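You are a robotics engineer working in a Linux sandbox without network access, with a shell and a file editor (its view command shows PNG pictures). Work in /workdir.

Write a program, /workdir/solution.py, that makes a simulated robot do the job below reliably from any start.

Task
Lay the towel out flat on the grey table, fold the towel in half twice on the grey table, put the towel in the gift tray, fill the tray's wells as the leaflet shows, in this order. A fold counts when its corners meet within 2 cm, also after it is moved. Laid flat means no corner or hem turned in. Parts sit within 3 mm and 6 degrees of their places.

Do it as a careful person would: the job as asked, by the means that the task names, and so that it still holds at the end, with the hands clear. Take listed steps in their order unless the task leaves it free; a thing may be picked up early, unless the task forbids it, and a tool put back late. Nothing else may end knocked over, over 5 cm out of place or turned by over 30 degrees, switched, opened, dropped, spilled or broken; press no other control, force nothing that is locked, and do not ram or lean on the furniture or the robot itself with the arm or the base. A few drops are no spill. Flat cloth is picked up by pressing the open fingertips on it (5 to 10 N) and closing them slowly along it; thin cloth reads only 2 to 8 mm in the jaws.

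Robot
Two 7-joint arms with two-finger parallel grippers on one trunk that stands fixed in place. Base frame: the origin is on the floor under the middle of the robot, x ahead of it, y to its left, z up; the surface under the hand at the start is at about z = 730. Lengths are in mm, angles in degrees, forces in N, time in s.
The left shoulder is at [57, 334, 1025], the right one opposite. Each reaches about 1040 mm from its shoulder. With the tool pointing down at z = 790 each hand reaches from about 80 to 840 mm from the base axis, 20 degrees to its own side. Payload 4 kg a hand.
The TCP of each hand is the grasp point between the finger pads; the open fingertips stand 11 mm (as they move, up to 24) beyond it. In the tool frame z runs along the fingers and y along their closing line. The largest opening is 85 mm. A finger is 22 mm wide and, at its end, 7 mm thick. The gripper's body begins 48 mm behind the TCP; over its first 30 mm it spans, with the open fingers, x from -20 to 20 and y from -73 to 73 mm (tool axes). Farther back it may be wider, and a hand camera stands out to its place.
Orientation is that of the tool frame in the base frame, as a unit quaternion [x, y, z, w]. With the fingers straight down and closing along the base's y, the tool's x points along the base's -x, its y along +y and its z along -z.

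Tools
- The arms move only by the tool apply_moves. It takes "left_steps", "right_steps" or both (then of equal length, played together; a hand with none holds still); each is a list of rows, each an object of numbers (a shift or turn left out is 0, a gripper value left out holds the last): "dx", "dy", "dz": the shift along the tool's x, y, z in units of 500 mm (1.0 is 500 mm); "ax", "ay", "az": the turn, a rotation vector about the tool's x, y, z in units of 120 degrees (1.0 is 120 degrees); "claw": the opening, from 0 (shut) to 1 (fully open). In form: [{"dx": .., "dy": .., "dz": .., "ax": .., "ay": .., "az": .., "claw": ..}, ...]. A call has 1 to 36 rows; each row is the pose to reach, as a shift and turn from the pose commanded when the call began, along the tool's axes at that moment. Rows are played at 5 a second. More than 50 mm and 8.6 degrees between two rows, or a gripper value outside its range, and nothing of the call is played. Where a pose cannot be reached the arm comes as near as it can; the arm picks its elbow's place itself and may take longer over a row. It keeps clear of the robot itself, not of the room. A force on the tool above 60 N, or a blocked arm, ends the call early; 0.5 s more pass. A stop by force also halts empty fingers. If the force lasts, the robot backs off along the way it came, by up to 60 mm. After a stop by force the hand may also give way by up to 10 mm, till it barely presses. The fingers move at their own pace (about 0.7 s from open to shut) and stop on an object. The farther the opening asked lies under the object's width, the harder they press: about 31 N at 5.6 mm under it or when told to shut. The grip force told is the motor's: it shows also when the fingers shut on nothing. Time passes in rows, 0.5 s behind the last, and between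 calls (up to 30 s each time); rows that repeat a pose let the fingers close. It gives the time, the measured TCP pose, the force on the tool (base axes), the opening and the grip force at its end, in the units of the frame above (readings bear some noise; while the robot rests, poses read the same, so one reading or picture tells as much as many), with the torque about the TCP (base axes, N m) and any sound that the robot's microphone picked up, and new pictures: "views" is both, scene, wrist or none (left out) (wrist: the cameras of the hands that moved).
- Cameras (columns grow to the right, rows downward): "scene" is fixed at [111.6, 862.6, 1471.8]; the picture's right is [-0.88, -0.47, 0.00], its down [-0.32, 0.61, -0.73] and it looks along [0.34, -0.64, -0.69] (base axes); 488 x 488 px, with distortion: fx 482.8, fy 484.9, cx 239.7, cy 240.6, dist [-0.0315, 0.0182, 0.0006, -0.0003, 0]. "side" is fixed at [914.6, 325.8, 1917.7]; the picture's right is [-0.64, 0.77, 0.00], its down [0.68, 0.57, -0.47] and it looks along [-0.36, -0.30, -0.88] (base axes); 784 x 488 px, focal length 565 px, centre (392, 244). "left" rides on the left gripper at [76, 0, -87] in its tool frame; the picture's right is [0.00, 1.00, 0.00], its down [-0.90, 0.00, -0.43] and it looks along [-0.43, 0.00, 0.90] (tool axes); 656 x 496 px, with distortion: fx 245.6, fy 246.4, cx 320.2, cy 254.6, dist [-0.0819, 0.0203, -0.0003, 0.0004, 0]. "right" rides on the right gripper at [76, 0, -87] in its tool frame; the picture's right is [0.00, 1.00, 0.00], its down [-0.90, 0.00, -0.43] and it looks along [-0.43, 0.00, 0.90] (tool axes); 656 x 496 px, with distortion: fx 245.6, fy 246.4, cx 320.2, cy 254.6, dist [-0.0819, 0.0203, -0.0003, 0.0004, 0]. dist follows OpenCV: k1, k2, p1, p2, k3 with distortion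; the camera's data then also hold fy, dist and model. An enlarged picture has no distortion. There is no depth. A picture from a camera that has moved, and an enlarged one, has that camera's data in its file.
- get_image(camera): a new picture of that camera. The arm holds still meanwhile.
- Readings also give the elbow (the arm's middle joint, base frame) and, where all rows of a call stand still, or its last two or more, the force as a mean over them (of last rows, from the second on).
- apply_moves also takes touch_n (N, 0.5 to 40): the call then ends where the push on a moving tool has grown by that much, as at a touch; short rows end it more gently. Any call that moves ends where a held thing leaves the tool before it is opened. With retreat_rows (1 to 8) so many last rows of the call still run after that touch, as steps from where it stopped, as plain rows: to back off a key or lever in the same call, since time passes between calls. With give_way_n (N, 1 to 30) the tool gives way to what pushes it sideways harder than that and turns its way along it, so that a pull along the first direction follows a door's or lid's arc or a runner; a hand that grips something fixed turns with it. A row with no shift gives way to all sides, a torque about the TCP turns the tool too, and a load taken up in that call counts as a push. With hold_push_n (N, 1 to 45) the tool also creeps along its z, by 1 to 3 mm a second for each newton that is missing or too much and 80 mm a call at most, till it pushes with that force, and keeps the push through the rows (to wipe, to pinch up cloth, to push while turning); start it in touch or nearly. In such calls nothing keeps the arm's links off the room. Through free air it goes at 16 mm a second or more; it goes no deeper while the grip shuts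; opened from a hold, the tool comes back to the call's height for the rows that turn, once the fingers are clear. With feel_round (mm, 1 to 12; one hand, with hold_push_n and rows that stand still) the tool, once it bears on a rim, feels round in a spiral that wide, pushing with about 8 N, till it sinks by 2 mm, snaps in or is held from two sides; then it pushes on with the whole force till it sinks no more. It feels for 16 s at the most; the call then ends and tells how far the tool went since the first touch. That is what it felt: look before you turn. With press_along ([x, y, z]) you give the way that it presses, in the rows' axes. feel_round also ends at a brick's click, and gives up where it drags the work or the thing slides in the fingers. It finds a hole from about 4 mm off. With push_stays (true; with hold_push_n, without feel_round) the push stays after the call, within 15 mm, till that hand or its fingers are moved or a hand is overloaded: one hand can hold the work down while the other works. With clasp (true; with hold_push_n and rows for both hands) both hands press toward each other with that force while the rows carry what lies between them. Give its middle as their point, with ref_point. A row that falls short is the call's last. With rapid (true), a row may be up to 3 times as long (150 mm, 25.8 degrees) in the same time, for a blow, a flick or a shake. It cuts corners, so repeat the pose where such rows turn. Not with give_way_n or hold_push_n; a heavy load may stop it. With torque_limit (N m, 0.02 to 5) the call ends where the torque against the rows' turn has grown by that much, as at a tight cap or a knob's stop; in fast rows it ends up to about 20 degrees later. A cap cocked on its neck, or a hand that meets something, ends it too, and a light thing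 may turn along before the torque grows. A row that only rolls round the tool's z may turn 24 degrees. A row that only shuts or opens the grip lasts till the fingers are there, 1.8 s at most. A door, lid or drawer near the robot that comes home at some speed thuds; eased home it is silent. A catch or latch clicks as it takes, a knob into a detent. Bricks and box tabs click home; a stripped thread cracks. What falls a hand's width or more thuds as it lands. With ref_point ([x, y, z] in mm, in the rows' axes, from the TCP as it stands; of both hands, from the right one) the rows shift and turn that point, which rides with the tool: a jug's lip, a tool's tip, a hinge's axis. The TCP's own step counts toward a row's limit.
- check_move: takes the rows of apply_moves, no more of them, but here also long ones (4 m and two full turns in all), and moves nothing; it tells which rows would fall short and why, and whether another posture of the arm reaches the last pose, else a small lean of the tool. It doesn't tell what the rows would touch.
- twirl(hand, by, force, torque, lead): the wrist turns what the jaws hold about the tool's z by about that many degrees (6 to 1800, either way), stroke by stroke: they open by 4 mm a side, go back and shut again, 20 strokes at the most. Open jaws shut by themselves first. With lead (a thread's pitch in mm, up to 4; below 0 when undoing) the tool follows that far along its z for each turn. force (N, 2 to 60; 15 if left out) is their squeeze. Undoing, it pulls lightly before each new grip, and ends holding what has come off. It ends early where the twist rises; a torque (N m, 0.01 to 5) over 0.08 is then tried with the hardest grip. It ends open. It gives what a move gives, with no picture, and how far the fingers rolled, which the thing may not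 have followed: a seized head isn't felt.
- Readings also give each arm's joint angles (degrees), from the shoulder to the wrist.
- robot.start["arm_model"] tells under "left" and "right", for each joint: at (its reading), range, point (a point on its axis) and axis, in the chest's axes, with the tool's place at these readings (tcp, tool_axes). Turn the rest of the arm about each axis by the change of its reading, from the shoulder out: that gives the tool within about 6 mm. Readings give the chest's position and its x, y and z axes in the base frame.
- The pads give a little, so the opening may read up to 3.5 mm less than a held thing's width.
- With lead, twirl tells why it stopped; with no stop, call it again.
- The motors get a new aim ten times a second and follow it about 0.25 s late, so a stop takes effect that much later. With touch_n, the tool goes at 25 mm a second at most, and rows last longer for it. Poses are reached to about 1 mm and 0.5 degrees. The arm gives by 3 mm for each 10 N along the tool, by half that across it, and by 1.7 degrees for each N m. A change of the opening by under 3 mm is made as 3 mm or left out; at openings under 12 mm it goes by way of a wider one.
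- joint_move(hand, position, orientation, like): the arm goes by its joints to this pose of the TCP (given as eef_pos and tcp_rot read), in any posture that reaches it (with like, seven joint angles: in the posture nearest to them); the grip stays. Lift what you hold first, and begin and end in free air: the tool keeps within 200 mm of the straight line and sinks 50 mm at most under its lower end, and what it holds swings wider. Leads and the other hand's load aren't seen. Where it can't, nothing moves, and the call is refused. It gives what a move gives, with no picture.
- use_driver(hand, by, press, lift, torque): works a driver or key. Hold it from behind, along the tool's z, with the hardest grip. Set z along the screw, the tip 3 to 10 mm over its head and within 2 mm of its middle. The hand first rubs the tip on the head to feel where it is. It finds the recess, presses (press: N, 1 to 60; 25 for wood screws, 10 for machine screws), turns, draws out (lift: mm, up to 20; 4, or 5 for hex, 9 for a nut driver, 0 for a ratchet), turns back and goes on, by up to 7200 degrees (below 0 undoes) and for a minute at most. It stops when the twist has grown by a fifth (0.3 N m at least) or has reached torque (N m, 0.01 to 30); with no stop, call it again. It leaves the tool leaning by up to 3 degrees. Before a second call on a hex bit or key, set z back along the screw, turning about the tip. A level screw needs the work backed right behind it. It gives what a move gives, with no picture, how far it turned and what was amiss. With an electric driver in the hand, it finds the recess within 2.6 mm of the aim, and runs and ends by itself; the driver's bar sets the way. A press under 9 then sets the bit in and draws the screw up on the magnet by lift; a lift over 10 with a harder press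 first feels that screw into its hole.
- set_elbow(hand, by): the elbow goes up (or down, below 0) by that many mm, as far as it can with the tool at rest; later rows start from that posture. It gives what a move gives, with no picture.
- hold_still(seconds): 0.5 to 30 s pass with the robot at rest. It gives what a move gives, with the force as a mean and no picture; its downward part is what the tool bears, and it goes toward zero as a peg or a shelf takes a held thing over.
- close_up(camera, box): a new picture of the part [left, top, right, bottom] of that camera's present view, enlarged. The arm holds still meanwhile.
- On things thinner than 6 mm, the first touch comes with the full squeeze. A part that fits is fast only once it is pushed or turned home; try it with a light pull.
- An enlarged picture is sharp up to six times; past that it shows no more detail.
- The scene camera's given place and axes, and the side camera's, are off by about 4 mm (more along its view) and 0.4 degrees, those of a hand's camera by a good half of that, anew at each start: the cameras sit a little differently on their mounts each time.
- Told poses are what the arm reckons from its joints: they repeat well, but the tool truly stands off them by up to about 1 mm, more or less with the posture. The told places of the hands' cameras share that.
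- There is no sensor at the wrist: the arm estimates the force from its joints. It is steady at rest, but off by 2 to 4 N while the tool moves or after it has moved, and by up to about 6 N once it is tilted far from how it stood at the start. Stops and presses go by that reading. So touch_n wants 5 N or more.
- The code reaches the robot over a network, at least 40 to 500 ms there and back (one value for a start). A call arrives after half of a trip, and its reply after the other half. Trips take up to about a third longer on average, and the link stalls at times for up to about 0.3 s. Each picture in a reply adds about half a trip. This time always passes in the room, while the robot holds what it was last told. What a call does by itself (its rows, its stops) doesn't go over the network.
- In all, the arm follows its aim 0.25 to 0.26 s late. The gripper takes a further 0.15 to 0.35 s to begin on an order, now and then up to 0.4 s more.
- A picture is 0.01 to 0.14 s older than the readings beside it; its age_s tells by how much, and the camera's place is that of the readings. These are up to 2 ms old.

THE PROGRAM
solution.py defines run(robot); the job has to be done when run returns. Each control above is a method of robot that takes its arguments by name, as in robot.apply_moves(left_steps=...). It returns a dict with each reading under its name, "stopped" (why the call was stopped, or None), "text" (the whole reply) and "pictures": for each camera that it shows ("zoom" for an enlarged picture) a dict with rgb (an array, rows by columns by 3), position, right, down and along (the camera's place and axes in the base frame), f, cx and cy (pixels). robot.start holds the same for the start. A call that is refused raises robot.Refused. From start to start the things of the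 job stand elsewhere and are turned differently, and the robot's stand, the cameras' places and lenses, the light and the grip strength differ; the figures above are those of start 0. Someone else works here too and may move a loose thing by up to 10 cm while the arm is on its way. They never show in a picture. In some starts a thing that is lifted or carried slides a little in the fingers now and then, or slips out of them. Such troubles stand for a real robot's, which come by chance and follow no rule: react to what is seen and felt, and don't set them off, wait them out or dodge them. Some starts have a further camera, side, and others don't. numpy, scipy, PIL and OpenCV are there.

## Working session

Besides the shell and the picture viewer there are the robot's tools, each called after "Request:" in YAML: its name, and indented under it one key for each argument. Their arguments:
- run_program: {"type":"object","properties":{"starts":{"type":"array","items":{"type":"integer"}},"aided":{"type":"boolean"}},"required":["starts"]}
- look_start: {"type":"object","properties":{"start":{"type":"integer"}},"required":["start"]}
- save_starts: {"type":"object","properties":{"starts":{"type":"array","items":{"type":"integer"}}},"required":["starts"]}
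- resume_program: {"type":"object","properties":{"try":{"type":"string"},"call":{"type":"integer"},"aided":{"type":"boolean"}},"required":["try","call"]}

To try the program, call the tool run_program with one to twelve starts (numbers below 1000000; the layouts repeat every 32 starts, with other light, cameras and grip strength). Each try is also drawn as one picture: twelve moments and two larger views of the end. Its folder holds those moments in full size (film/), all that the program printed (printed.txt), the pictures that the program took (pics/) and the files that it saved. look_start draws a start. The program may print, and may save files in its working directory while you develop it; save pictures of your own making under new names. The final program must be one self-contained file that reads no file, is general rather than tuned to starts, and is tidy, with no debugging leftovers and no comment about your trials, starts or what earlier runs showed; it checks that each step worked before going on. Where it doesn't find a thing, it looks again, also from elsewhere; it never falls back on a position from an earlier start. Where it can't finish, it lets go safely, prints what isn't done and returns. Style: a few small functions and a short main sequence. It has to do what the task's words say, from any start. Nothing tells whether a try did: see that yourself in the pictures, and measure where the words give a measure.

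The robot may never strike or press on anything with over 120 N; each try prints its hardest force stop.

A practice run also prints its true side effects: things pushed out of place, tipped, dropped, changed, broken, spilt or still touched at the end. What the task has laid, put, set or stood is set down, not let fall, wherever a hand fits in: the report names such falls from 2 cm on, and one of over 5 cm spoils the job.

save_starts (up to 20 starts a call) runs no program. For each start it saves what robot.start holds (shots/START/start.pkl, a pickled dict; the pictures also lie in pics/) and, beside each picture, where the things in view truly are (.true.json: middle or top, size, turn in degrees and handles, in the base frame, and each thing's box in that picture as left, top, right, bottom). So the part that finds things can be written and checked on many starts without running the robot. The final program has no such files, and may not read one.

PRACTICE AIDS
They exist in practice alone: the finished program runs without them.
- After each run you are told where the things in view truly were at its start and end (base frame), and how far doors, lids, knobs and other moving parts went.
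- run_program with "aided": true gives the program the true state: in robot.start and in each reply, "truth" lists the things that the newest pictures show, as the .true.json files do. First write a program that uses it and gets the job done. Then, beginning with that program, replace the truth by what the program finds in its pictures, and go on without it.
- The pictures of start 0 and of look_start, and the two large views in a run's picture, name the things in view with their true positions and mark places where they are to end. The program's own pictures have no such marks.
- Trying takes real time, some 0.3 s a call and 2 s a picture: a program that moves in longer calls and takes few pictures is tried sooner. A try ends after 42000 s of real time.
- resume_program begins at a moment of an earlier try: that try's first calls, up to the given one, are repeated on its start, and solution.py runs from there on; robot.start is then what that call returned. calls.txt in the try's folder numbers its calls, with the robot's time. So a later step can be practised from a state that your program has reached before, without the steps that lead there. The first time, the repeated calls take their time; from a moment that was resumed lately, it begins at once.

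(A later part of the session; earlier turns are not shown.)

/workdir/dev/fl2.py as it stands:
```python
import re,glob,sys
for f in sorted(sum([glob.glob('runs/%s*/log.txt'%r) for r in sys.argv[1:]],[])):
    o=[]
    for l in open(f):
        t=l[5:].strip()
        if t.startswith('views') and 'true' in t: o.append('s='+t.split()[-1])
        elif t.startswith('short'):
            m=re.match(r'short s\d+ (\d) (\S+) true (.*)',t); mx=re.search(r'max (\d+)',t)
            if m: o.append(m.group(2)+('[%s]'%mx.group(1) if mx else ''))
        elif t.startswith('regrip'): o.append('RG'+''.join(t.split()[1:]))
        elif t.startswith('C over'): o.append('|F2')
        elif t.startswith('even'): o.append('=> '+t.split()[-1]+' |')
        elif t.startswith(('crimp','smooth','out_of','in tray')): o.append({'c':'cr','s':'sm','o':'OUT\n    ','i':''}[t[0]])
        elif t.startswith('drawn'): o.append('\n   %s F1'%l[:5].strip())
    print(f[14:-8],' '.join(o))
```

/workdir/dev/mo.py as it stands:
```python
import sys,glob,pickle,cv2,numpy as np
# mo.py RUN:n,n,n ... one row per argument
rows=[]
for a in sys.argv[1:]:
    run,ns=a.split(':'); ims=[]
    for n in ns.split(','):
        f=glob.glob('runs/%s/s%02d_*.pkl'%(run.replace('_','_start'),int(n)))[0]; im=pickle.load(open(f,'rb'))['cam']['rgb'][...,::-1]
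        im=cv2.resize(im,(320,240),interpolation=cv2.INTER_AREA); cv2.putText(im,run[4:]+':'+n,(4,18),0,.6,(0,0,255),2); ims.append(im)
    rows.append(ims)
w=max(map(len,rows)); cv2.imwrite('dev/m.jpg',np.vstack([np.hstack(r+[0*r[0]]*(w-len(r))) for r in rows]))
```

Request:
run_program:
  starts: [223,224,225,226,227,228,229,230,231,232,233,235]
  aided: true

```text
start 223: the program ran to its end; ended at 868 s after 401 calls; force stops 0; side effects: none; picture: runs/166_start223/film.png
truly, at the start (base frame, mm): towel middle [548.0, 47.0, 754.0], its own corners [[551.0, 168.0, 731.0], [520.0, 48.0, 731.0], [463.0, -45.0, 735.0], [627.0, 101.0, 731.0]], 20% lying open; grey table top [615.0, -45.0, 730.0], turned -90.0 degrees; gift tray top [475.0, -349.0, 735.0], turned -90.0 degrees; cedar block middle [415.0, 354.0, 752.0], turned 145.0 degrees; cedar block middle [706.0, 147.0, 752.0], turned 119.0 degrees; soap bar middle [502.0, 342.0, 752.0], turned -71.0 degrees; teal mending spool middle [527.0, 413.0, 753.0], turned 10.0 degrees; yellow mending spool middle [433.0, 281.0, 753.0], turned 166.0 degrees; cream mending spool middle [707.0, 328.0, 753.0], turned -17.0 degrees; gift tray leaflet middle [772.0, -296.0, 863.0], turned -83.0 degrees; gift tray middle [475.0, -375.0, 745.0], turned -90.0 degrees
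truly, at the end (base frame, mm): towel middle [461.0, 9.0, 733.0], its own corners [[607.0, 202.0, 731.0], [600.0, -181.0, 731.0], [327.0, -170.0, 747.0], [315.0, 193.0, 733.0]], 88% lying open; grey table top [615.0, -45.0, 730.0], turned -90.0 degrees; gift tray top [475.0, -349.0, 735.0], turned -90.0 degrees; cedar block middle [415.0, 354.0, 752.0], turned 145.0 degrees; cedar block middle [706.0, 147.0, 752.0], turned 119.0 degrees; soap bar middle [502.0, 342.0, 752.0], turned -71.0 degrees; teal mending spool middle [527.0, 413.0, 753.0], turned 10.0 degrees; yellow mending spool middle [350.0, 402.0, 753.0], turned -174.0 degrees; cream mending spool middle [707.0, 328.0, 753.0], turned -17.0 degrees; gift tray middle [475.0, -375.0, 745.0], turned -90.0 degrees; hand wheel middle [350.0, -660.0, 761.0], turned 90.0 degrees; stretcher middle [530.0, -632.0, 747.0], turned 0.0 degrees; loom beam middle [524.0, -690.0, 743.0], turned -90.0 degrees
Beginning anew at 778 s: the hands did not hold the towel through the first fold.
Beginning anew at 860 s: the hands did not hold the towel through the first fold.
Not done: folding and packing the towel (the towel would not lie flat and fold evenly).

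start 224: the program ran to its end; ended at 455 s after 223 calls; force stops 0; side effects: none; picture: runs/166_start224/film.png
truly, at the start (base frame, mm): towel middle [500.0, 28.0, 753.0], its own corners [[529.0, 143.0, 732.0], [468.0, 48.0, 731.0], [390.0, -45.0, 741.0], [596.0, 47.0, 731.0]], 20% lying open; grey table top [615.0, 55.0, 730.0], turned -90.0 degrees; gift tray top [475.0, -249.0, 735.0], turned -90.0 degrees; cedar block middle [533.0, 385.0, 752.0], turned -123.0 degrees; cedar block middle [598.0, 389.0, 752.0], turned 35.0 degrees; soap bar middle [672.0, 325.0, 752.0], turned 90.0 degrees; teal mending spool middle [537.0, 472.0, 753.0], turned 121.0 degrees; yellow mending spool middle [374.0, 297.0, 753.0], turned -55.0 degrees; cream mending spool middle [383.0, 491.0, 753.0], turned 59.0 degrees; gift tray middle [475.0, -275.0, 745.0], turned -90.0 degrees; gift tray leaflet middle [790.0, -116.0, 863.0], turned -92.0 degrees
truly, at the end (base frame, mm): towel middle [461.0, -249.0, 740.0], its own corners [[363.0, -180.0, 737.0], [364.0, -179.0, 736.0], [365.0, -181.0, 752.0], [362.0, -176.0, 741.0]], 26% lying open; grey table top [615.0, 55.0, 730.0], turned -90.0 degrees; gift tray top [475.0, -249.0, 735.0], turned -90.0 degrees; cedar block middle [622.0, 473.0, 752.0], turned -115.0 degrees; cedar block middle [726.0, 398.0, 752.0], turned 41.0 degrees; soap bar middle [711.0, 488.0, 752.0], turned 105.0 degrees; teal mending spool middle [537.0, 472.0, 753.0], turned 121.0 degrees; yellow mending spool middle [456.0, 458.0, 753.0], turned -31.0 degrees; cream mending spool middle [383.0, 491.0, 753.0], turned 59.0 degrees; gift tray middle [475.0, -275.0, 745.0], turned -90.0 degrees; stretcher middle [530.0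, -532.0, 747.0], turned 0.0 degrees; hand wheel middle [350.0, -560.0, 761.0], turned 90.0 degrees; gift tray leaflet middle [790.0, -116.0, 863.0], turned -92.0 degrees; loom beam middle [524.0, -590.0, 743.0], turned -90.0 degrees
Done: the folded towel is in the gift tray and the six wells are filled.

start 225: the program ran to its end; ended at 459 s after 233 calls; force stops 0; side effects: none; picture: runs/166_start225/film.png
truly, at the start (base frame, mm): towel middle [557.0, -58.0, 751.0], its own corners [[573.0, 53.0, 731.0], [525.0, -92.0, 731.0], [456.0, -161.0, 741.0], [654.0, -21.0, 731.0]], 20% lying open; grey table top [615.0, -45.0, 730.0], turned -90.0 degrees; gift tray top [475.0, -349.0, 735.0], turned -90.0 degrees; cedar block middle [347.0, 434.0, 752.0], turned 171.0 degrees; cedar block middle [622.0, 221.0, 752.0], turned 43.0 degrees; soap bar middle [709.0, 178.0, 752.0], turned -76.0 degrees; teal mending spool middle [532.0, 305.0, 753.0], turned -134.0 degrees; yellow mending spool middle [347.0, 288.0, 753.0], turned -57.0 degrees; cream mending spool middle [633.0, 308.0, 753.0], turned 132.0 degrees; gift tray leaflet middle [774.0, -142.0, 863.0], turned -79.0 degrees; gift tray middle [475.0, -375.0, 745.0], turned -90.0 degrees
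truly, at the end (base frame, mm): towel middle [463.0, -365.0, 740.0], its own corners [[366.0, -302.0, 737.0], [369.0, -304.0, 736.0], [362.0, -293.0, 747.0], [363.0, -281.0, 737.0]], 27% lying open; grey table top [615.0, -45.0, 730.0], turned -90.0 degrees; gift tray top [475.0, -349.0, 735.0], turned -90.0 degrees; cedar block middle [347.0, 434.0, 752.0], turned 171.0 degrees; cedar block middle [725.0, 267.0, 752.0], turned 48.0 degrees; soap bar middle [709.0, 178.0, 752.0], turned -76.0 degrees; teal mending spool middle [529.0, 358.0, 753.0], turned -126.0 degrees; yellow mending spool middle [364.0, 357.0, 753.0], turned -44.0 degrees; cream mending spool middle [634.0, 358.0, 753.0], turned 136.0 degrees; gift tray middle [475.0, -375.0, 745.0], turned -90.0 degrees; stretcher middle [530.0, -632.0, 747.0], turned 0.0 degrees; hand wheel middle [350.0, -660.0, 761.0], turned 90.0 degrees; gift tray leaflet middle [774.0, -142.0, 863.0], turned -79.0 degrees; loom beam middle [524.0, -690.0, 743.0], turned -90.0 degrees
Done: the folded towel is in the gift tray and the six wells are filled.

start 226: the program ran to its end; ended at 438 s after 212 calls; force stops 0; side effects: none; picture: runs/166_start226/film.png
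truly, at the start (base frame, mm): towel middle [548.0, 311.0, 758.0], its own corners [[507.0, 412.0, 740.0], [512.0, 295.0, 731.0], [506.0, 214.0, 732.0], [636.0, 366.0, 735.0]], 18% lying open; grey table top [665.0, 205.0, 730.0], turned -90.0 degrees; gift tray top [525.0, -99.0, 735.0], turned -90.0 degrees; cedar block middle [736.0, 401.0, 752.0], turned -174.0 degrees; cedar block middle [609.0, 543.0, 752.0], turned 125.0 degrees; soap bar middle [431.0, 669.0, 752.0], turned -126.0 degrees; teal mending spool middle [667.0, 510.0, 753.0], turned 28.0 degrees; yellow mending spool middle [651.0, 598.0, 753.0], turned 160.0 degrees; cream mending spool middle [449.0, 567.0, 753.0], turned 78.0 degrees; gift tray middle [525.0, -125.0, 745.0], turned -90.0 degrees
truly, at the end (base frame, mm): towel middle [512.0, -106.0, 740.0], its own corners [[411.0, -34.0, 740.0], [413.0, -38.0, 737.0], [416.0, -39.0, 742.0], [413.0, -33.0, 740.0]], 25% lying open; grey table top [665.0, 205.0, 730.0], turned -90.0 degrees; gift tray top [524.0, -100.0, 735.0], turned -90.0 degrees; cedar block middle [382.0, 601.0, 752.0], turned -142.0 degrees; cedar block middle [518.0, 663.0, 752.0], turned 139.0 degrees; soap bar middle [431.0, 669.0, 752.0], turned -126.0 degrees; teal mending spool middle [578.0, 632.0, 753.0], turned 42.0 degrees; yellow mending spool middle [651.0, 598.0, 753.0], turned 160.0 degrees; cream mending spool middle [488.0, 602.0, 753.0], turned 80.0 degrees; gift tray middle [524.0, -126.0, 745.0], turned -90.0 degrees; stretcher middle [580.0, -382.0, 747.0], turned 0.0 degrees; hand wheel middle [400.0, -410.0, 761.0], turned 90.0 degrees; loom beam middle [574.0, -440.0, 743.0], turned -90.0 degrees; gift tray leaflet middle [852.0, 65.0, 863.0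], turned -91.0 degrees
Done: the folded towel is in the gift tray and the six wells are filled.

start 227: the program ran to its end; ended at 480 s after 255 calls; force stops 0; side effects: none; picture: runs/166_start227/film.png
truly, at the start (base frame, mm): towel middle [675.0, 51.0, 756.0], its own corners [[648.0, 166.0, 736.0], [631.0, 41.0, 731.0], [614.0, -52.0, 731.0], [761.0, 128.0, 733.0]], 22% lying open; grey table top [715.0, 55.0, 730.0], turned -90.0 degrees; gift tray top [575.0, -249.0, 735.0], turned -90.0 degrees; cedar block middle [554.0, 425.0, 752.0], turned 3.0 degrees; cedar block middle [487.0, 315.0, 752.0], turned 121.0 degrees; soap bar middle [626.0, 477.0, 752.0], turned -93.0 degrees; teal mending spool middle [434.0, 370.0, 753.0], turned 70.0 degrees; yellow mending spool middle [624.0, 384.0, 753.0], turned -119.0 degrees; cream mending spool middle [789.0, 290.0, 753.0], turned 73.0 degrees; gift tray middle [575.0, -275.0, 745.0], turned -90.0 degrees
truly, at the end (base frame, mm): towel middle [559.0, -254.0, 741.0], its own corners [[476.0, -168.0, 738.0], [476.0, -169.0, 751.0], [465.0, -169.0, 736.0], [501.0, -161.0, 744.0]], 26% lying open; grey table top [715.0, 55.0, 730.0], turned -90.0 degrees; gift tray top [575.0, -249.0, 735.0], turned -90.0 degrees; cedar block middle [514.0, 456.0, 752.0], turned 7.0 degrees; cedar block middle [695.0, 516.0, 752.0], turned 140.0 degrees; soap bar middle [626.0, 477.0, 752.0], turned -93.0 degrees; teal mending spool middle [440.0, 457.0, 753.0], turned 83.0 degrees; yellow mending spool middle [544.0, 516.0, 753.0], turned -104.0 degrees; cream mending spool middle [739.0, 457.0, 753.0], turned 87.0 degrees; gift tray middle [575.0, -275.0, 745.0], turned -90.0 degrees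; stretcher middle [630.0, -532.0, 747.0], turned 0.0 degrees; gift tray leaflet middle [894.0, -218.0, 863.0], turned -80.0 degrees; hand wheel middle [450.0, -560.0, 761.0], turned 90.0 degrees; loom beam middle [624.0, -590.0, 743.0], turned -90.0 degrees
Done: the folded towel is in the gift tray and the six wells are filled.

start 228: the program ran to its end; ended at 857 s after 386 calls; force stops 0; side effects: none; picture: runs/166_start228/film.png
truly, at the start (base frame, mm): towel middle [569.0, 74.0, 756.0], its own corners [[527.0, 192.0, 745.0], [528.0, 81.0, 736.0], [494.0, -27.0, 741.0], [644.0, 123.0, 731.0]], 19% lying open; grey table top [615.0, 5.0, 730.0], turned -90.0 degrees; gift tray top [475.0, -299.0, 735.0], turned -90.0 degrees; cedar block middle [641.0, 275.0, 752.0], turned -147.0 degrees; cedar block middle [519.0, 275.0, 752.0], turned 43.0 degrees; soap bar middle [356.0, 403.0, 752.0], turned -13.0 degrees; teal mending spool middle [304.0, 482.0, 753.0], turned -87.0 degrees; yellow mending spool middle [521.0, 414.0, 753.0], turned -144.0 degrees; cream mending spool middle [453.0, 486.0, 753.0], turned 178.0 degrees; gift tray leaflet middle [809.0, -231.0, 863.0], turned -90.0 degrees; gift tray middle [475.0, -325.0, 745.0], turned -90.0 degrees
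truly, at the end (base frame, mm): towel middle [495.0, 36.0, 734.0], its own corners [[586.0, 230.0, 734.0], [558.0, -108.0, 745.0], [377.0, -48.0, 739.0], [358.0, 227.0, 732.0]], 71% lying open; grey table top [615.0, 5.0, 730.0], turned -90.0 degrees; gift tray top [475.0, -299.0, 735.0], turned -90.0 degrees; cedar block middle [726.0, 286.0, 752.0], turned -146.0 degrees; cedar block middle [441.0, 408.0, 752.0], turned 60.0 degrees; soap bar middle [356.0, 403.0, 752.0], turned -13.0 degrees; teal mending spool middle [304.0, 482.0, 753.0], turned -87.0 degrees; yellow mending spool middle [521.0, 414.0, 753.0], turned -144.0 degrees; cream mending spool middle [453.0, 486.0, 753.0], turned 178.0 degrees; gift tray middle [475.0, -325.0, 745.0], turned -90.0 degrees; hand wheel middle [350.0, -610.0, 761.0], turned 90.0 degrees; stretcher middle [530.0, -582.0, 747.0], turned 0.0 degrees; loom beam middle [524.0, -640.0, 743.0], turned -90.0 degrees
Beginning anew at 341 s: the corners did not meet in the second fold.
Beginning anew at 542 s: the first fold came out uneven.
Not done: folding and packing the towel (the towel would not lie flat and fold evenly).

start 229: the program ran to its end; ended at 519 s after 257 calls; force stops 0; side effects: none; picture: runs/166_start229/film.png
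truly, at the start (base frame, mm): towel middle [459.0, 95.0, 753.0], its own corners [[422.0, 207.0, 736.0], [425.0, 84.0, 731.0], [418.0, -11.0, 732.0], [524.0, 160.0, 731.0]], 20% lying open; grey table top [615.0, 55.0, 730.0], turned -90.0 degrees; gift tray top [475.0, -249.0, 735.0], turned -90.0 degrees; cedar block middle [469.0, 332.0, 752.0], turned 77.0 degrees; cedar block middle [436.0, 454.0, 752.0], turned 10.0 degrees; soap bar middle [614.0, 397.0, 752.0], turned -32.0 degrees; teal mending spool middle [359.0, 399.0, 753.0], turned 163.0 degrees; yellow mending spool middle [526.0, 377.0, 753.0], turned -126.0 degrees; cream mending spool middle [524.0, 494.0, 753.0], turned -127.0 degrees; gift tray middle [475.0, -275.0, 745.0], turned -90.0 degrees; gift tray leaflet middle [794.0, -121.0, 863.0], turned -87.0 degrees
truly, at the end (base frame, mm): towel middle [461.0, -235.0, 740.0], its own corners [[392.0, -132.0, 736.0], [384.0, -141.0, 750.0], [382.0, -150.0, 736.0], [382.0, -150.0, 738.0]], 26% lying open; grey table top [615.0, 55.0, 730.0], turned -90.0 degrees; gift tray top [475.0, -243.0, 735.0], turned -91.0 degrees; cedar block middle [682.0, 457.0, 752.0], turned 88.0 degrees; cedar block middle [436.0, 454.0, 752.0], turned 10.0 degrees; soap bar middle [726.0, 383.0, 752.0], turned -35.0 degrees; teal mending spool middle [352.0, 457.0, 753.0], turned 173.0 degrees; yellow mending spool middle [596.0, 486.0, 753.0], turned -121.0 degrees; cream mending spool middle [524.0, 494.0, 753.0], turned -127.0 degrees; gift tray middle [475.0, -269.0, 745.0], turned -91.0 degrees; stretcher middle [530.0, -532.0, 747.0], turned 0.0 degrees; hand wheel middle [350.0, -560.0, 761.0], turned 90.0 degrees; gift tray leaflet middle [794.0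, -121.0, 863.0], turned -87.0 degrees; loom beam middle [524.0, -590.0, 743.0], turned -90.0 degrees
Done: the folded towel is in the gift tray and the six wells are filled.

start 230: the program ran to its end; ended at 884 s after 376 calls; force stops 0; side effects: none; picture: runs/166_start230/film.png
truly, at the start (base frame, mm): towel middle [497.0, -68.0, 756.0], its own corners [[511.0, 44.0, 731.0], [452.0, -47.0, 731.0], [393.0, -111.0, 743.0], [596.0, -40.0, 731.0]], 21% lying open; grey table top [565.0, -45.0, 730.0], turned -90.0 degrees; gift tray top [425.0, -349.0, 735.0], turned -90.0 degrees; cedar block middle [327.0, 319.0, 752.0], turned -8.0 degrees; cedar block middle [381.0, 304.0, 752.0], turned 8.0 degrees; soap bar middle [298.0, 372.0, 752.0], turned 112.0 degrees; teal mending spool middle [658.0, 248.0, 753.0], turned 84.0 degrees; yellow mending spool middle [512.0, 356.0, 753.0], turned -8.0 degrees; cream mending spool middle [717.0, 111.0, 753.0], turned 107.0 degrees; gift tray leaflet middle [734.0, -264.0, 863.0], turned -79.0 degrees; gift tray middle [425.0, -375.0, 745.0], turned -90.0 degrees
truly, at the end (base frame, mm): towel middle [522.0, 30.0, 740.0], its own corners [[463.0, -38.0, 731.0], [536.0, 262.0, 732.0], [390.0, 102.0, 731.0], [546.0, -173.0, 742.0]], 36% lying open; grey table top [565.0, -45.0, 730.0], turned -90.0 degrees; gift tray top [425.0, -349.0, 735.0], turned -90.0 degrees; cedar block middle [376.0, 391.0, 752.0], turned 3.0 degrees; cedar block middle [451.0, 421.0, 752.0], turned 24.0 degrees; soap bar middle [298.0, 372.0, 752.0], turned 112.0 degrees; teal mending spool middle [658.0, 248.0, 753.0], turned 84.0 degrees; yellow mending spool middle [512.0, 356.0, 753.0], turned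 -8.0 degrees; cream mending spool middle [717.0, 111.0, 753.0], turned 107.0 degrees; gift tray middle [425.0, -375.0, 745.0], turned -90.0 degrees; stretcher middle [480.0, -632.0, 747.0], turned 0.0 degrees; hand wheel middle [300.0, -660.0, 761.0], turned 90.0 degrees; gift tray leaflet middle [734.0, -264.0, 863.0], turned -79.0 degrees; loom beam middle [474.0, -690.0, 743.0], turned -90.0 degrees
Not done: folding and packing the towel (the towel would not lie flat and fold evenly).

start 231: the program ran to its end; ended at 1107 s after 461 calls; force stops 0; side effects: none; picture: runs/166_start231/film.png
truly, at the start (base frame, mm): towel middle [401.0, -10.0, 754.0], its own corners [[383.0, 138.0, 737.0], [355.0, -2.0, 731.0], [338.0, -135.0, 731.0], [471.0, 42.0, 731.0]], 26% lying open; grey table top [565.0, 5.0, 730.0], turned -90.0 degrees; gift tray top [425.0, -299.0, 735.0], turned -90.0 degrees; cedar block middle [508.0, 276.0, 752.0], turned 174.0 degrees; cedar block middle [402.0, 386.0, 752.0], turned -40.0 degrees; soap bar middle [583.0, 326.0, 752.0], turned 18.0 degrees; teal mending spool middle [409.0, 446.0, 753.0], turned -84.0 degrees; yellow mending spool middle [298.0, 214.0, 753.0], turned -134.0 degrees; cream mending spool middle [409.0, 300.0, 753.0], turned -83.0 degrees; gift tray leaflet middle [734.0, -154.0, 863.0], turned -99.0 degrees; gift tray middle [425.0, -325.0, 745.0], turned -90.0 degrees
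truly, at the end (base frame, mm): towel middle [401.0, -306.0, 740.0], its own corners [[306.0, -243.0, 741.0], [305.0, -236.0, 739.0], [302.0, -237.0, 738.0], [304.0, -238.0, 736.0]], 26% lying open; grey table top [565.0, 5.0, 730.0], turned -90.0 degrees; gift tray top [425.0, -299.0, 735.0], turned -90.0 degrees; cedar block middle [571.0, 408.0, 752.0], turned -170.0 degrees; cedar block middle [402.0, 386.0, 752.0], turned -40.0 degrees; soap bar middle [675.0, 332.0, 752.0], turned 18.0 degrees; teal mending spool middle [409.0, 446.0, 753.0], turned -84.0 degrees; yellow mending spool middle [330.0, 437.0, 753.0], turned -87.0 degrees; cream mending spool middle [480.0, 407.0, 753.0], turned -67.0 degrees; gift tray middle [425.0, -325.0, 745.0], turned -90.0 degrees; stretcher middle [480.0, -582.0, 747.0], turned 0.0 degrees; hand wheel middle [300.0, -610.0, 761.0], turned 90.0 degrees; gift tray leaflet middle [734.0, -154.0, 863.0], turned -99.0 degrees; loom beam middle [474.0, -640.0, 743.0], turned -90.0 degrees
Done: the folded towel is in the gift tray and the six wells are filled.

start 232: the program ran to its end; ended at 513 s after 225 calls; force stops 0; side effects: none; picture: runs/166_start232/film.png
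truly, at the start (base frame, mm): towel middle [512.0, -74.0, 753.0], its own corners [[466.0, 21.0, 731.0], [477.0, -107.0, 731.0], [470.0, -168.0, 731.0], [554.0, -23.0, 731.0]], 20% lying open; grey table top [565.0, -95.0, 730.0], turned -90.0 degrees; gift tray top [425.0, -399.0, 735.0], turned -90.0 degrees; cedar block middle [286.0, 85.0, 752.0], turned -86.0 degrees; cedar block middle [644.0, 177.0, 752.0], turned 35.0 degrees; soap bar middle [619.0, 256.0, 752.0], turned 178.0 degrees; teal mending spool middle [498.0, 390.0, 753.0], turned -44.0 degrees; yellow mending spool middle [390.0, 300.0, 753.0], turned -80.0 degrees; cream mending spool middle [566.0, 161.0, 753.0], turned 22.0 degrees; gift tray leaflet middle [739.0, -194.0, 863.0], turned -82.0 degrees; gift tray middle [425.0, -425.0, 745.0], turned -90.0 degrees; stretcher middle [480.0, -682.0, 747.0], turned 0.0 degrees
truly, at the end (base frame, mm): towel middle [407.0, -416.0, 740.0], its own corners [[304.0, -353.0, 748.0], [304.0, -348.0, 742.0], [304.0, -349.0, 740.0], [306.0, -351.0, 738.0]], 26% lying open; grey table top [565.0, -95.0, 730.0], turned -90.0 degrees; gift tray top [425.0, -399.0, 735.0], turned -90.0 degrees; cedar block middle [347.0, 371.0, 752.0], turned -31.0 degrees; cedar block middle [677.0, 191.0, 752.0], turned 36.0 degrees; soap bar middle [647.0, 312.0, 752.0], turned -176.0 degrees; teal mending spool middle [498.0, 390.0, 753.0], turned -44.0 degrees; yellow mending spool middle [390.0, 300.0, 753.0], turned -80.0 degrees; cream mending spool middle [556.0, 311.0, 753.0], turned 37.0 degrees; gift tray middle [425.0, -425.0, 745.0], turned -90.0 degrees; stretcher middle [480.0, -682.0, 747.0], turned 0.0 degrees; hand wheel middle [300.0, -710.0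, 761.0], turned 90.0 degrees; gift tray leaflet middle [739.0, -194.0, 863.0], turned -82.0 degrees; loom beam middle [474.0, -740.0, 743.0], turned -90.0 degrees
Done: the folded towel is in the gift tray and the six wells are filled.

start 233: the program ran to its end; ended at 471 s after 200 calls; force stops 0; side effects: none; picture: runs/166_start233/film.png
truly, at the start (base frame, mm): towel middle [440.0, -19.0, 756.0], its own corners [[423.0, 93.0, 740.0], [387.0, -10.0, 731.0], [370.0, -110.0, 735.0], [486.0, 64.0, 731.0]], 20% lying open; grey table top [515.0, -95.0, 730.0], turned -90.0 degrees; gift tray top [375.0, -399.0, 735.0], turned -90.0 degrees; cedar block middle [297.0, 160.0, 752.0], turned 97.0 degrees; cedar block middle [598.0, 228.0, 752.0], turned 114.0 degrees; soap bar middle [374.0, 186.0, 752.0], turned 32.0 degrees; teal mending spool middle [365.0, 252.0, 753.0], turned 62.0 degrees; yellow mending spool middle [266.0, 329.0, 753.0], turned 153.0 degrees; cream mending spool middle [408.0, 354.0, 753.0], turned -137.0 degrees; gift tray leaflet middle [677.0, -360.0, 863.0], turned -100.0 degrees; gift tray middle [375.0, -425.0, 745.0], turned -90.0 degrees; stretcher middle [430.0, -682.0, 747.0], turned 0.0 degrees
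truly, at the end (base frame, mm): towel middle [362.0, -417.0, 740.0], its own corners [[259.0, -360.0, 750.0], [256.0, -360.0, 748.0], [257.0, -360.0, 741.0], [255.0, -360.0, 736.0]], 25% lying open; grey table top [515.0, -95.0, 730.0], turned -90.0 degrees; gift tray top [375.0, -399.0, 735.0], turned -90.0 degrees; cedar block middle [563.0, 310.0, 752.0], turned 130.0 degrees; cedar block middle [623.0, 234.0, 752.0], turned 115.0 degrees; soap bar middle [654.0, 306.0, 752.0], turned 55.0 degrees; teal mending spool middle [475.0, 306.0, 753.0], turned 74.0 degrees; yellow mending spool middle [266.0, 329.0, 753.0], turned 153.0 degrees; cream mending spool middle [408.0, 354.0, 753.0], turned -137.0 degrees; gift tray middle [375.0, -425.0, 745.0], turned -90.0 degrees; gift tray leaflet middle [677.0, -360.0, 863.0], turned -100.0 degrees; stretcher middle [430.0, -682.0, 747.0], turned 0.0 degrees; hand wheel middle [250.0, -710.0, 761.0], turned 90.0 degrees; loom beam middle [424.0, -740.0, 743.0], turned -90.0 degrees
Done: the folded towel is in the gift tray and the six wells are filled.

start 235: the program ran to its end; ended at 480 s after 224 calls; force stops 0; side effects: none; picture: runs/166_start235/film.png
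truly, at the start (base frame, mm): towel middle [471.0, 316.0, 756.0], its own corners [[419.0, 425.0, 735.0], [435.0, 302.0, 731.0], [428.0, 191.0, 733.0], [506.0, 394.0, 736.0]], 20% lying open; grey table top [565.0, 305.0, 730.0], turned -90.0 degrees; gift tray top [425.0, 1.0, 735.0], turned -90.0 degrees; cedar block middle [458.0, 727.0, 752.0], turned -41.0 degrees; cedar block middle [310.0, 525.0, 752.0], turned -30.0 degrees; soap bar middle [491.0, 544.0, 752.0], turned -54.0 degrees; teal mending spool middle [300.0, 594.0, 753.0], turned 26.0 degrees; yellow mending spool middle [681.0, 698.0, 753.0], turned -70.0 degrees; cream mending spool middle [394.0, 652.0, 753.0], turned 168.0 degrees; gift tray middle [425.0, -25.0, 745.0], turned -90.0 degrees; gift tray leaflet middle [707.0, 217.0, 863.0], turned -86.0 degrees
truly, at the end (base frame, mm): towel middle [403.0, 25.0, 740.0], its own corners [[327.0, 109.0, 738.0], [331.0, 112.0, 737.0], [322.0, 99.0, 741.0], [325.0, 112.0, 740.0]], 25% lying open; grey table top [565.0, 305.0, 730.0], turned -90.0 degrees; gift tray top [424.0, 1.0, 735.0], turned -91.0 degrees; cedar block middle [458.0, 727.0, 752.0], turned -41.0 degrees; cedar block middle [539.0, 705.0, 752.0], turned -29.0 degrees; soap bar middle [676.0, 586.0, 752.0], turned -58.0 degrees; teal mending spool middle [300.0, 705.0, 753.0], turned 35.0 degrees; yellow mending spool middle [681.0, 698.0, 753.0], turned -70.0 degrees; cream mending spool middle [375.0, 736.0, 753.0], turned 177.0 degrees; gift tray middle [424.0, -25.0, 745.0], turned -91.0 degrees; stretcher middle [480.0, -282.0, 747.0], turned 0.0 degrees; hand wheel middle [300.0, -310.0, 761.0], turned 90.0 degrees; gift tray leaflet middle [707.0, 217.0, 863.0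], turned -86.0 degrees; loom beam middle [474.0, -340.0, 743.0], turned -90.0 degrees
Done: the folded towel is in the gift tray and the six wells are filled.
```

```bash
cd /workdir; for d in runs/166*; do echo $d; cat $d/printed.txt | cut -c1-110; done; python3 dev/fl2.py 166
```

```text
runs/166_start223
Beginning anew at 778 s: the hands did not hold the towel through the first fold.
Beginning anew at 860 s: the hands did not hold the towel through the first fold.
Not done: folding and packing the towel (the towel would not lie flat and fold evenly).
runs/166_start224
Done: the folded towel is in the gift tray and the six wells are filled.
runs/166_start225
Done: the folded towel is in the gift tray and the six wells are filled.
runs/166_start226
Done: the folded towel is in the gift tray and the six wells are filled.
runs/166_start227
Done: the folded towel is in the gift tray and the six wells are filled.
runs/166_start228
Beginning anew at 341 s: the corners did not meet in the second fold.
Beginning anew at 542 s: the first fold came out uneven.
Not done: folding and packing the towel (the towel would not lie flat and fold evenly).
runs/166_start229
Done: the folded towel is in the gift tray and the six wells are filled.
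runs/166_start230
Not done: folding and packing the towel (the towel would not lie flat and fold evenly).
runs/166_start231
Done: the folded towel is in the gift tray and the six wells are filled.
runs/166_start232
Done: the folded towel is in the gift tray and the six wells are filled.
runs/166_start233
Done: the folded towel is in the gift tray and the six wells are filled.
runs/166_start235
Done: the folded towel is in the gift tray and the six wells are filled.
223 sm RG28r11.2 RG36r11.2 RG44r11.2 RG28r12.0 RG36r11.7 RG44r12.0
224 
   278 F1 s=0.0 4/4 4/2 |F2 20/20[20] 6/7[14] cr 3/6[13] => #189 | 24/21[21] 13/13[16] => #219 | 
225 
   234 F1 s=-2.5 0/1 4/1 |F2 20/22[19] 21/22[18] 20/24[20] 19/24[23] cr 14/16[19] 14/20[24] 14/20[22] => #198 | 18/15[19] 12/12[23] => #229 | 
226 
   248 F1 s=5.0 8/7 0/0 RG28l6.0 |F2 16/18[8] 12/13[10] cr 8/10[6] => #178 | 24/22[16] 12/14[7] => #208 | 
227 
   212 F1 s=11.0 10/8 13/10 s=10.0 11/9 10/9 s=10.0 11/9 10/9 s=10.0 11/9 10/9 |F2 20/20[33] 4/20[34] cr 3/15[33] => #207 | 24/22[38] 20/18[37] 14/14[37] 12/14[37] => #251 | 
228 sm 
   221 F1 s=2.0 4/4 2/1 RG28l4.8 |F2 22/24[17] 31/30[35] 21/28[38] => #162 | sm 
   500 F1 s=-17.0 2/1 12/10 s=-11.5
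229 
   276 F1 s=2.0 0/0 8/7 s=5.0 0/2 4/4 |F2 20/20[24] 10/12[20] cr 8/12[21] => #202 | 18/18[23] 16/21[24] 0/22[22] 15/23[22] 2/20[20] => #253 | 
230 
231 sm sm sm sm sm sm 
   885 F1 s=9.0 0/6 1/1 RG28l7.5r3.6 RG36l6.8 |F2 22/31[18] 19/32[18] 10/21[10] cr 5/17[10] => #427 | 23/22[13] 10/14[7] => #457 | 
232 sm 
   302 F1 s=7.0 8/8 0/0 |F2 18/24[14] 14/22[13] 4/12[7] cr 9/15[11] => #190 | 14/16[12] 8/14[10] => #221 | 
233 
   259 F1 s=4.0 6/6 2/0 RG28l8.6 RG36l9.4 RG44l6.8 |F2 19/18[19] 8/10[14] cr 2/6[14] => #173 | 10/10[14] => #196 | 
235 
   241 F1 s=3.0 5/5 0/1 |F2 16/17[17] 17/18[18] 13/14[18] cr 6/12[13] => #177 | 32/28[25] 23/26[24] 14/20[22] 7/12[16] => #220 | 
```

```bash
cd /workdir; for s in 227 225 229; do echo == $s; awk '/views/{f=1} f' runs/166_start$s/log.txt | cut -c1-150 | grep -v "tray \[" ; grep -B2 -m1 views runs/166_start$s/log.txt | head -2| cut -c1-150; done
```

```text
== 227
  187 views #113 [295, 408, 295, 416] open 1.00  
  198   pinch l(687,96) lean 0 w 2.7 F 5 r(419,101) lean 0 w 2.7 F 5
  212   drawn True 2.7 2.7
  228 views #126 [208, 298, 221, 301] open 0.52 -1,11 -33,-11 true 11.0
  232   short s16 0 10/8 true -12,9,5 -11,-1,1
  234   short s17 3 13/10 true 28,3,10 -4,13,2
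  253 views #139 [208, 296, 222, 306] open 0.52 -1,12 -32,-8 true 10.0
  256   short s20 0 11/9 true -12,10,6 -11,-1,1
  259   short s21 3 10/9 true 29,4,10 -2,11,2
  277 views #152 [208, 295, 222, 305] open 0.51 -1,13 -32,-7 true 10.0
  281   short s24 0 11/9 true -12,10,6 -11,-2,1
  283   short s25 3 10/9 true 29,4,10 -1,10,2
  301 views #165 [208, 296, 222, 305] open 0.51 -1,13 -32,-7 true 10.0
  305   short s28 0 11/9 true -11,10,6 -10,-2,1
  307   short s29 3 10/9 true 30,5,10 -1,10,2
  321   pinch l(661,-22) lean 0 w 4.8 F 6 r(481,-21) lean 0 w 5.2 F 7
  326   C over 468,188,39 470,186,12 457,221,2 489,231,10 w 4.8 4.0
  365 s30_towel #192 share 0.27 sides [206, 145, 222, 156] blunt 12 open 0.27 -2,-8 18,9 -3,1 -14,-1 max 33
  367   short s31 3 20/20 true 7,14,17 27,-2,6 6,5,5 -4,7,2 max 33
  379   short s32 3 4/20 true 12,10,23 32,-4,6 9,1,4 0,4,1 max 34
  391   crimp
  393   short s33 3 3/15 true 9,6,16 32,-5,7 9,2,4 0,2,1 max 33
  393   even 7.0 #207
  400 s34_towel #213 share 0.27 sides [208, 144, 221, 155] blunt 11 open 0.27 -4,-5 20,6 -4,-1 -12,-1 max 33
  416   pinch l(472,163) lean 5 w 6.1 F 6 r(652,151) lean 6 w 6.1 F 5
  441 s35_towel #229 share 0.25 sides [210, 125, 205, 146] blunt 18 open 0.25 -4,-4 21,11 -3,-3 -14,-3 max 38
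  443   short s36 3 24/22 true 10,17,20 33,0,14 11,16,8 0,17,6 max 38
  455   short s37 3 20/18 true 15,10,25 36,-2,14 12,9,8 2,9,6 max 37
  466   short s38 3 14/14 true 18,4,25 42,-5,14 17,4,9 7,3,6 max 37
  476   short s39 3 12/14 true 19,3,21 43,-6,14 19,2,8 8,4,6 max 37
  476   even 12.0 #251
  478 s40_towel #253 share 0.26 sides [207, 130, 213, 149] blunt 8 open 0.26 -4,-2 22,6 -4,-1 -14,-2 max 37
  478   in tray True
  480 END real 1421
  174   draw_in
  178 s11_towel #109 share 1.01 sides [297, 409, 295, 415] blunt 3 open 1.00 
== 225
  208 views #117 [297, 409, 296, 417] open 0.99  
  219   pinch l(599,8) lean 0 w 2.2 F 6 r(331,4) lean 0 w 3.0 F 6
  234   drawn True 2.2 3.0
  250 views #130 [210, 299, 208, 299] open 0.51 -8,-2 2,3 true -2.5
  254   short s16 0 0/1 true -9,0,3 -7,2,1
  256   short s17 3 4/1 true -9,3,12 -1,1,1
  271   pinch l(567,-125) lean 0 w 3.7 F 6 r(387,-119) lean 0 w 4.4 F 7
  275   C over 381,124,12 389,125,1 379,84,12 378,83,15 w 3.7 4.4
  315 s18_towel #157 share 0.28 sides [211, 147, 213, 153] blunt 8 open 0.27 -4,6 -5,-8 0,2 8,0 max 19
  318   short s19 3 20/22 true 2,0,15 1,13,12 6,3,5 14,5,1 max 19
  330   short s20 3 21/22 true 1,14,14 2,-3,9 7,6,2 13,8,1 max 18
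  342   short s21 3 20/24 true 2,13,15 2,-4,7 6,10,2 13,11,1 max 20
  353   short s22 3 19/24 true 3,12,15 4,-5,10 8,11,2 15,12,1 max 23
  366   crimp
  368   short s23 3 14/16 true 3,11,8 4,-3,7 8,9,2 15,11,1 max 19
  380   short s24 3 14/20 true 5,9,11 8,-7,9 11,9,2 19,13,1 max 24
  390   short s25 3 14/20 true 6,8,11 10,-8,9 12,8,2 18,11,1 max 22
  390   even 14.0 #198
  398 s26_towel #204 share 0.28 sides [215, 149, 213, 159] blunt 7 open 0.27 -6,-3 -2,13 0,-4 6,-7 max 22
  414   pinch l(379,75) lean 0 w 7.8 F 6 r(562,51) lean 0 w 6.7 F 4
  441 s27_towel #220 share 0.26 sides [206, 145, 201, 142] blunt 4 open 0.26 -4,-2 -4,12 2,-6 6,-4 max 19
  443   short s28 3 18/15 true -2,14,15 0,0,14 4,18,7 7,16,6 max 19
  455   short s29 3 12/12 true 1,7,17 5,17,7 2,-3,7 8,19,6 max 23
  455   even 12.5 #229
  457 s30_towel #231 share 0.27 sides [205, 155, 198, 142] blunt 1 open 0.27 -3,2 1,-7 -2,14 4,-9 max 23
  457   in tray True
  459 END real 1629
  194   draw_in
  198 s11_towel #113 share 1.01 sides [297, 407, 295, 417] blunt 3 open 0.99 
== 229
  251 views #134 [297, 410, 294, 412] open 0.99  
  262   pinch l(595,126) lean 0 w 2.5 F 1 r(327,125) lean 0 w 2.5 F 3
  276   drawn True 2.5 2.5
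  292 views #147 [206, 297, 209, 299] open 0.51 10,11 0,7 true 2.0
  296   short s22 0 0/0 true 2,8,20 -7,-2,1
  298   short s23 3 8/7 true -5,9,3 -5,2,1
  316 views #160 [205, 299, 208, 297] open 0.50 9,13 0,3 true 5.0
  320   short s26 0 0/2 true 1,9,20 -6,-3,1
  322   short s27 3 4/4 true -5,5,2 -6,2,1
  337   pinch l(560,-17) lean 0 w 6.0 F 5 r(384,-10) lean 0 w 4.0 F 5
  342   C over 386,194,50 384,192,15 382,243,1 381,240,3 w 3.5 4.0
  386 s28_towel #187 share 0.26 sides [211, 146, 208, 155] blunt 8 open 0.26 0,-4 -2,-4 4,10 -2,-1 max 24
  389   short s29 3 20/20 true 6,14,20 4,14,2 9,0,1 4,11,1 max 24
  401   short s30 3 10/12 true 7,5,16 2,18,2 9,0,1 3,16,1 max 20
  415   crimp
  417   short s31 3 8/12 true 8,2,13 2,17,2 8,-2,1 3,15,1 max 21
  417   even 7.5 #202
  424 s32_towel #208 share 0.26 sides [211, 147, 206, 150] blunt 2 open 0.26 3,5 -5,-9 4,10 -3,-7 max 21
  441   pinch l(382,181) lean 0 w 9.2 F 4 r(559,149) lean 0 w 9.5 F 2
  467 s33_towel #224 share 0.25 sides [213, 132, 211, 151] blunt 11 open 0.25 -3,-4 0,-5 4,12 0,-4 max 23
  470   short s34 3 18/18 true 0,14,21 3,15,7 6,-1,6 3,14,6 max 23
  482   short s35 3 16/21 true 4,10,20 4,20,8 11,-2,6 4,21,6 max 24
  493   short s36 3 0/22 true 7,8,19 6,18,8 14,-2,6 6,18,6 max 22
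  504   short s37 3 15/23 true 6,8,20 5,18,8 13,-2,6 5,18,6 max 22
  515   short s38 3 2/20 true 11,2,20 10,11,8 19,-6,6 10,11,6 max 20
  515   even 12.5 #253
  517 s39_towel #255 share 0.27 sides [212, 132, 206, 144] blunt 1 open 0.26 -1,2 -3,-7 7,11 -3,-7 max 20
  517   in tray True
  519 END real 1653
  237   draw_in
  241 s17_towel #130 share 1.01 sides [298, 409, 295, 412] blunt 5 open 0.99 
```

```bash
cd /workdir; python3 dev/mo.py 166_227:14,17,30,31,40 166_225:17,18,19,22,29 166_229:22,23,28,29,38
```

```text
(no output)
```

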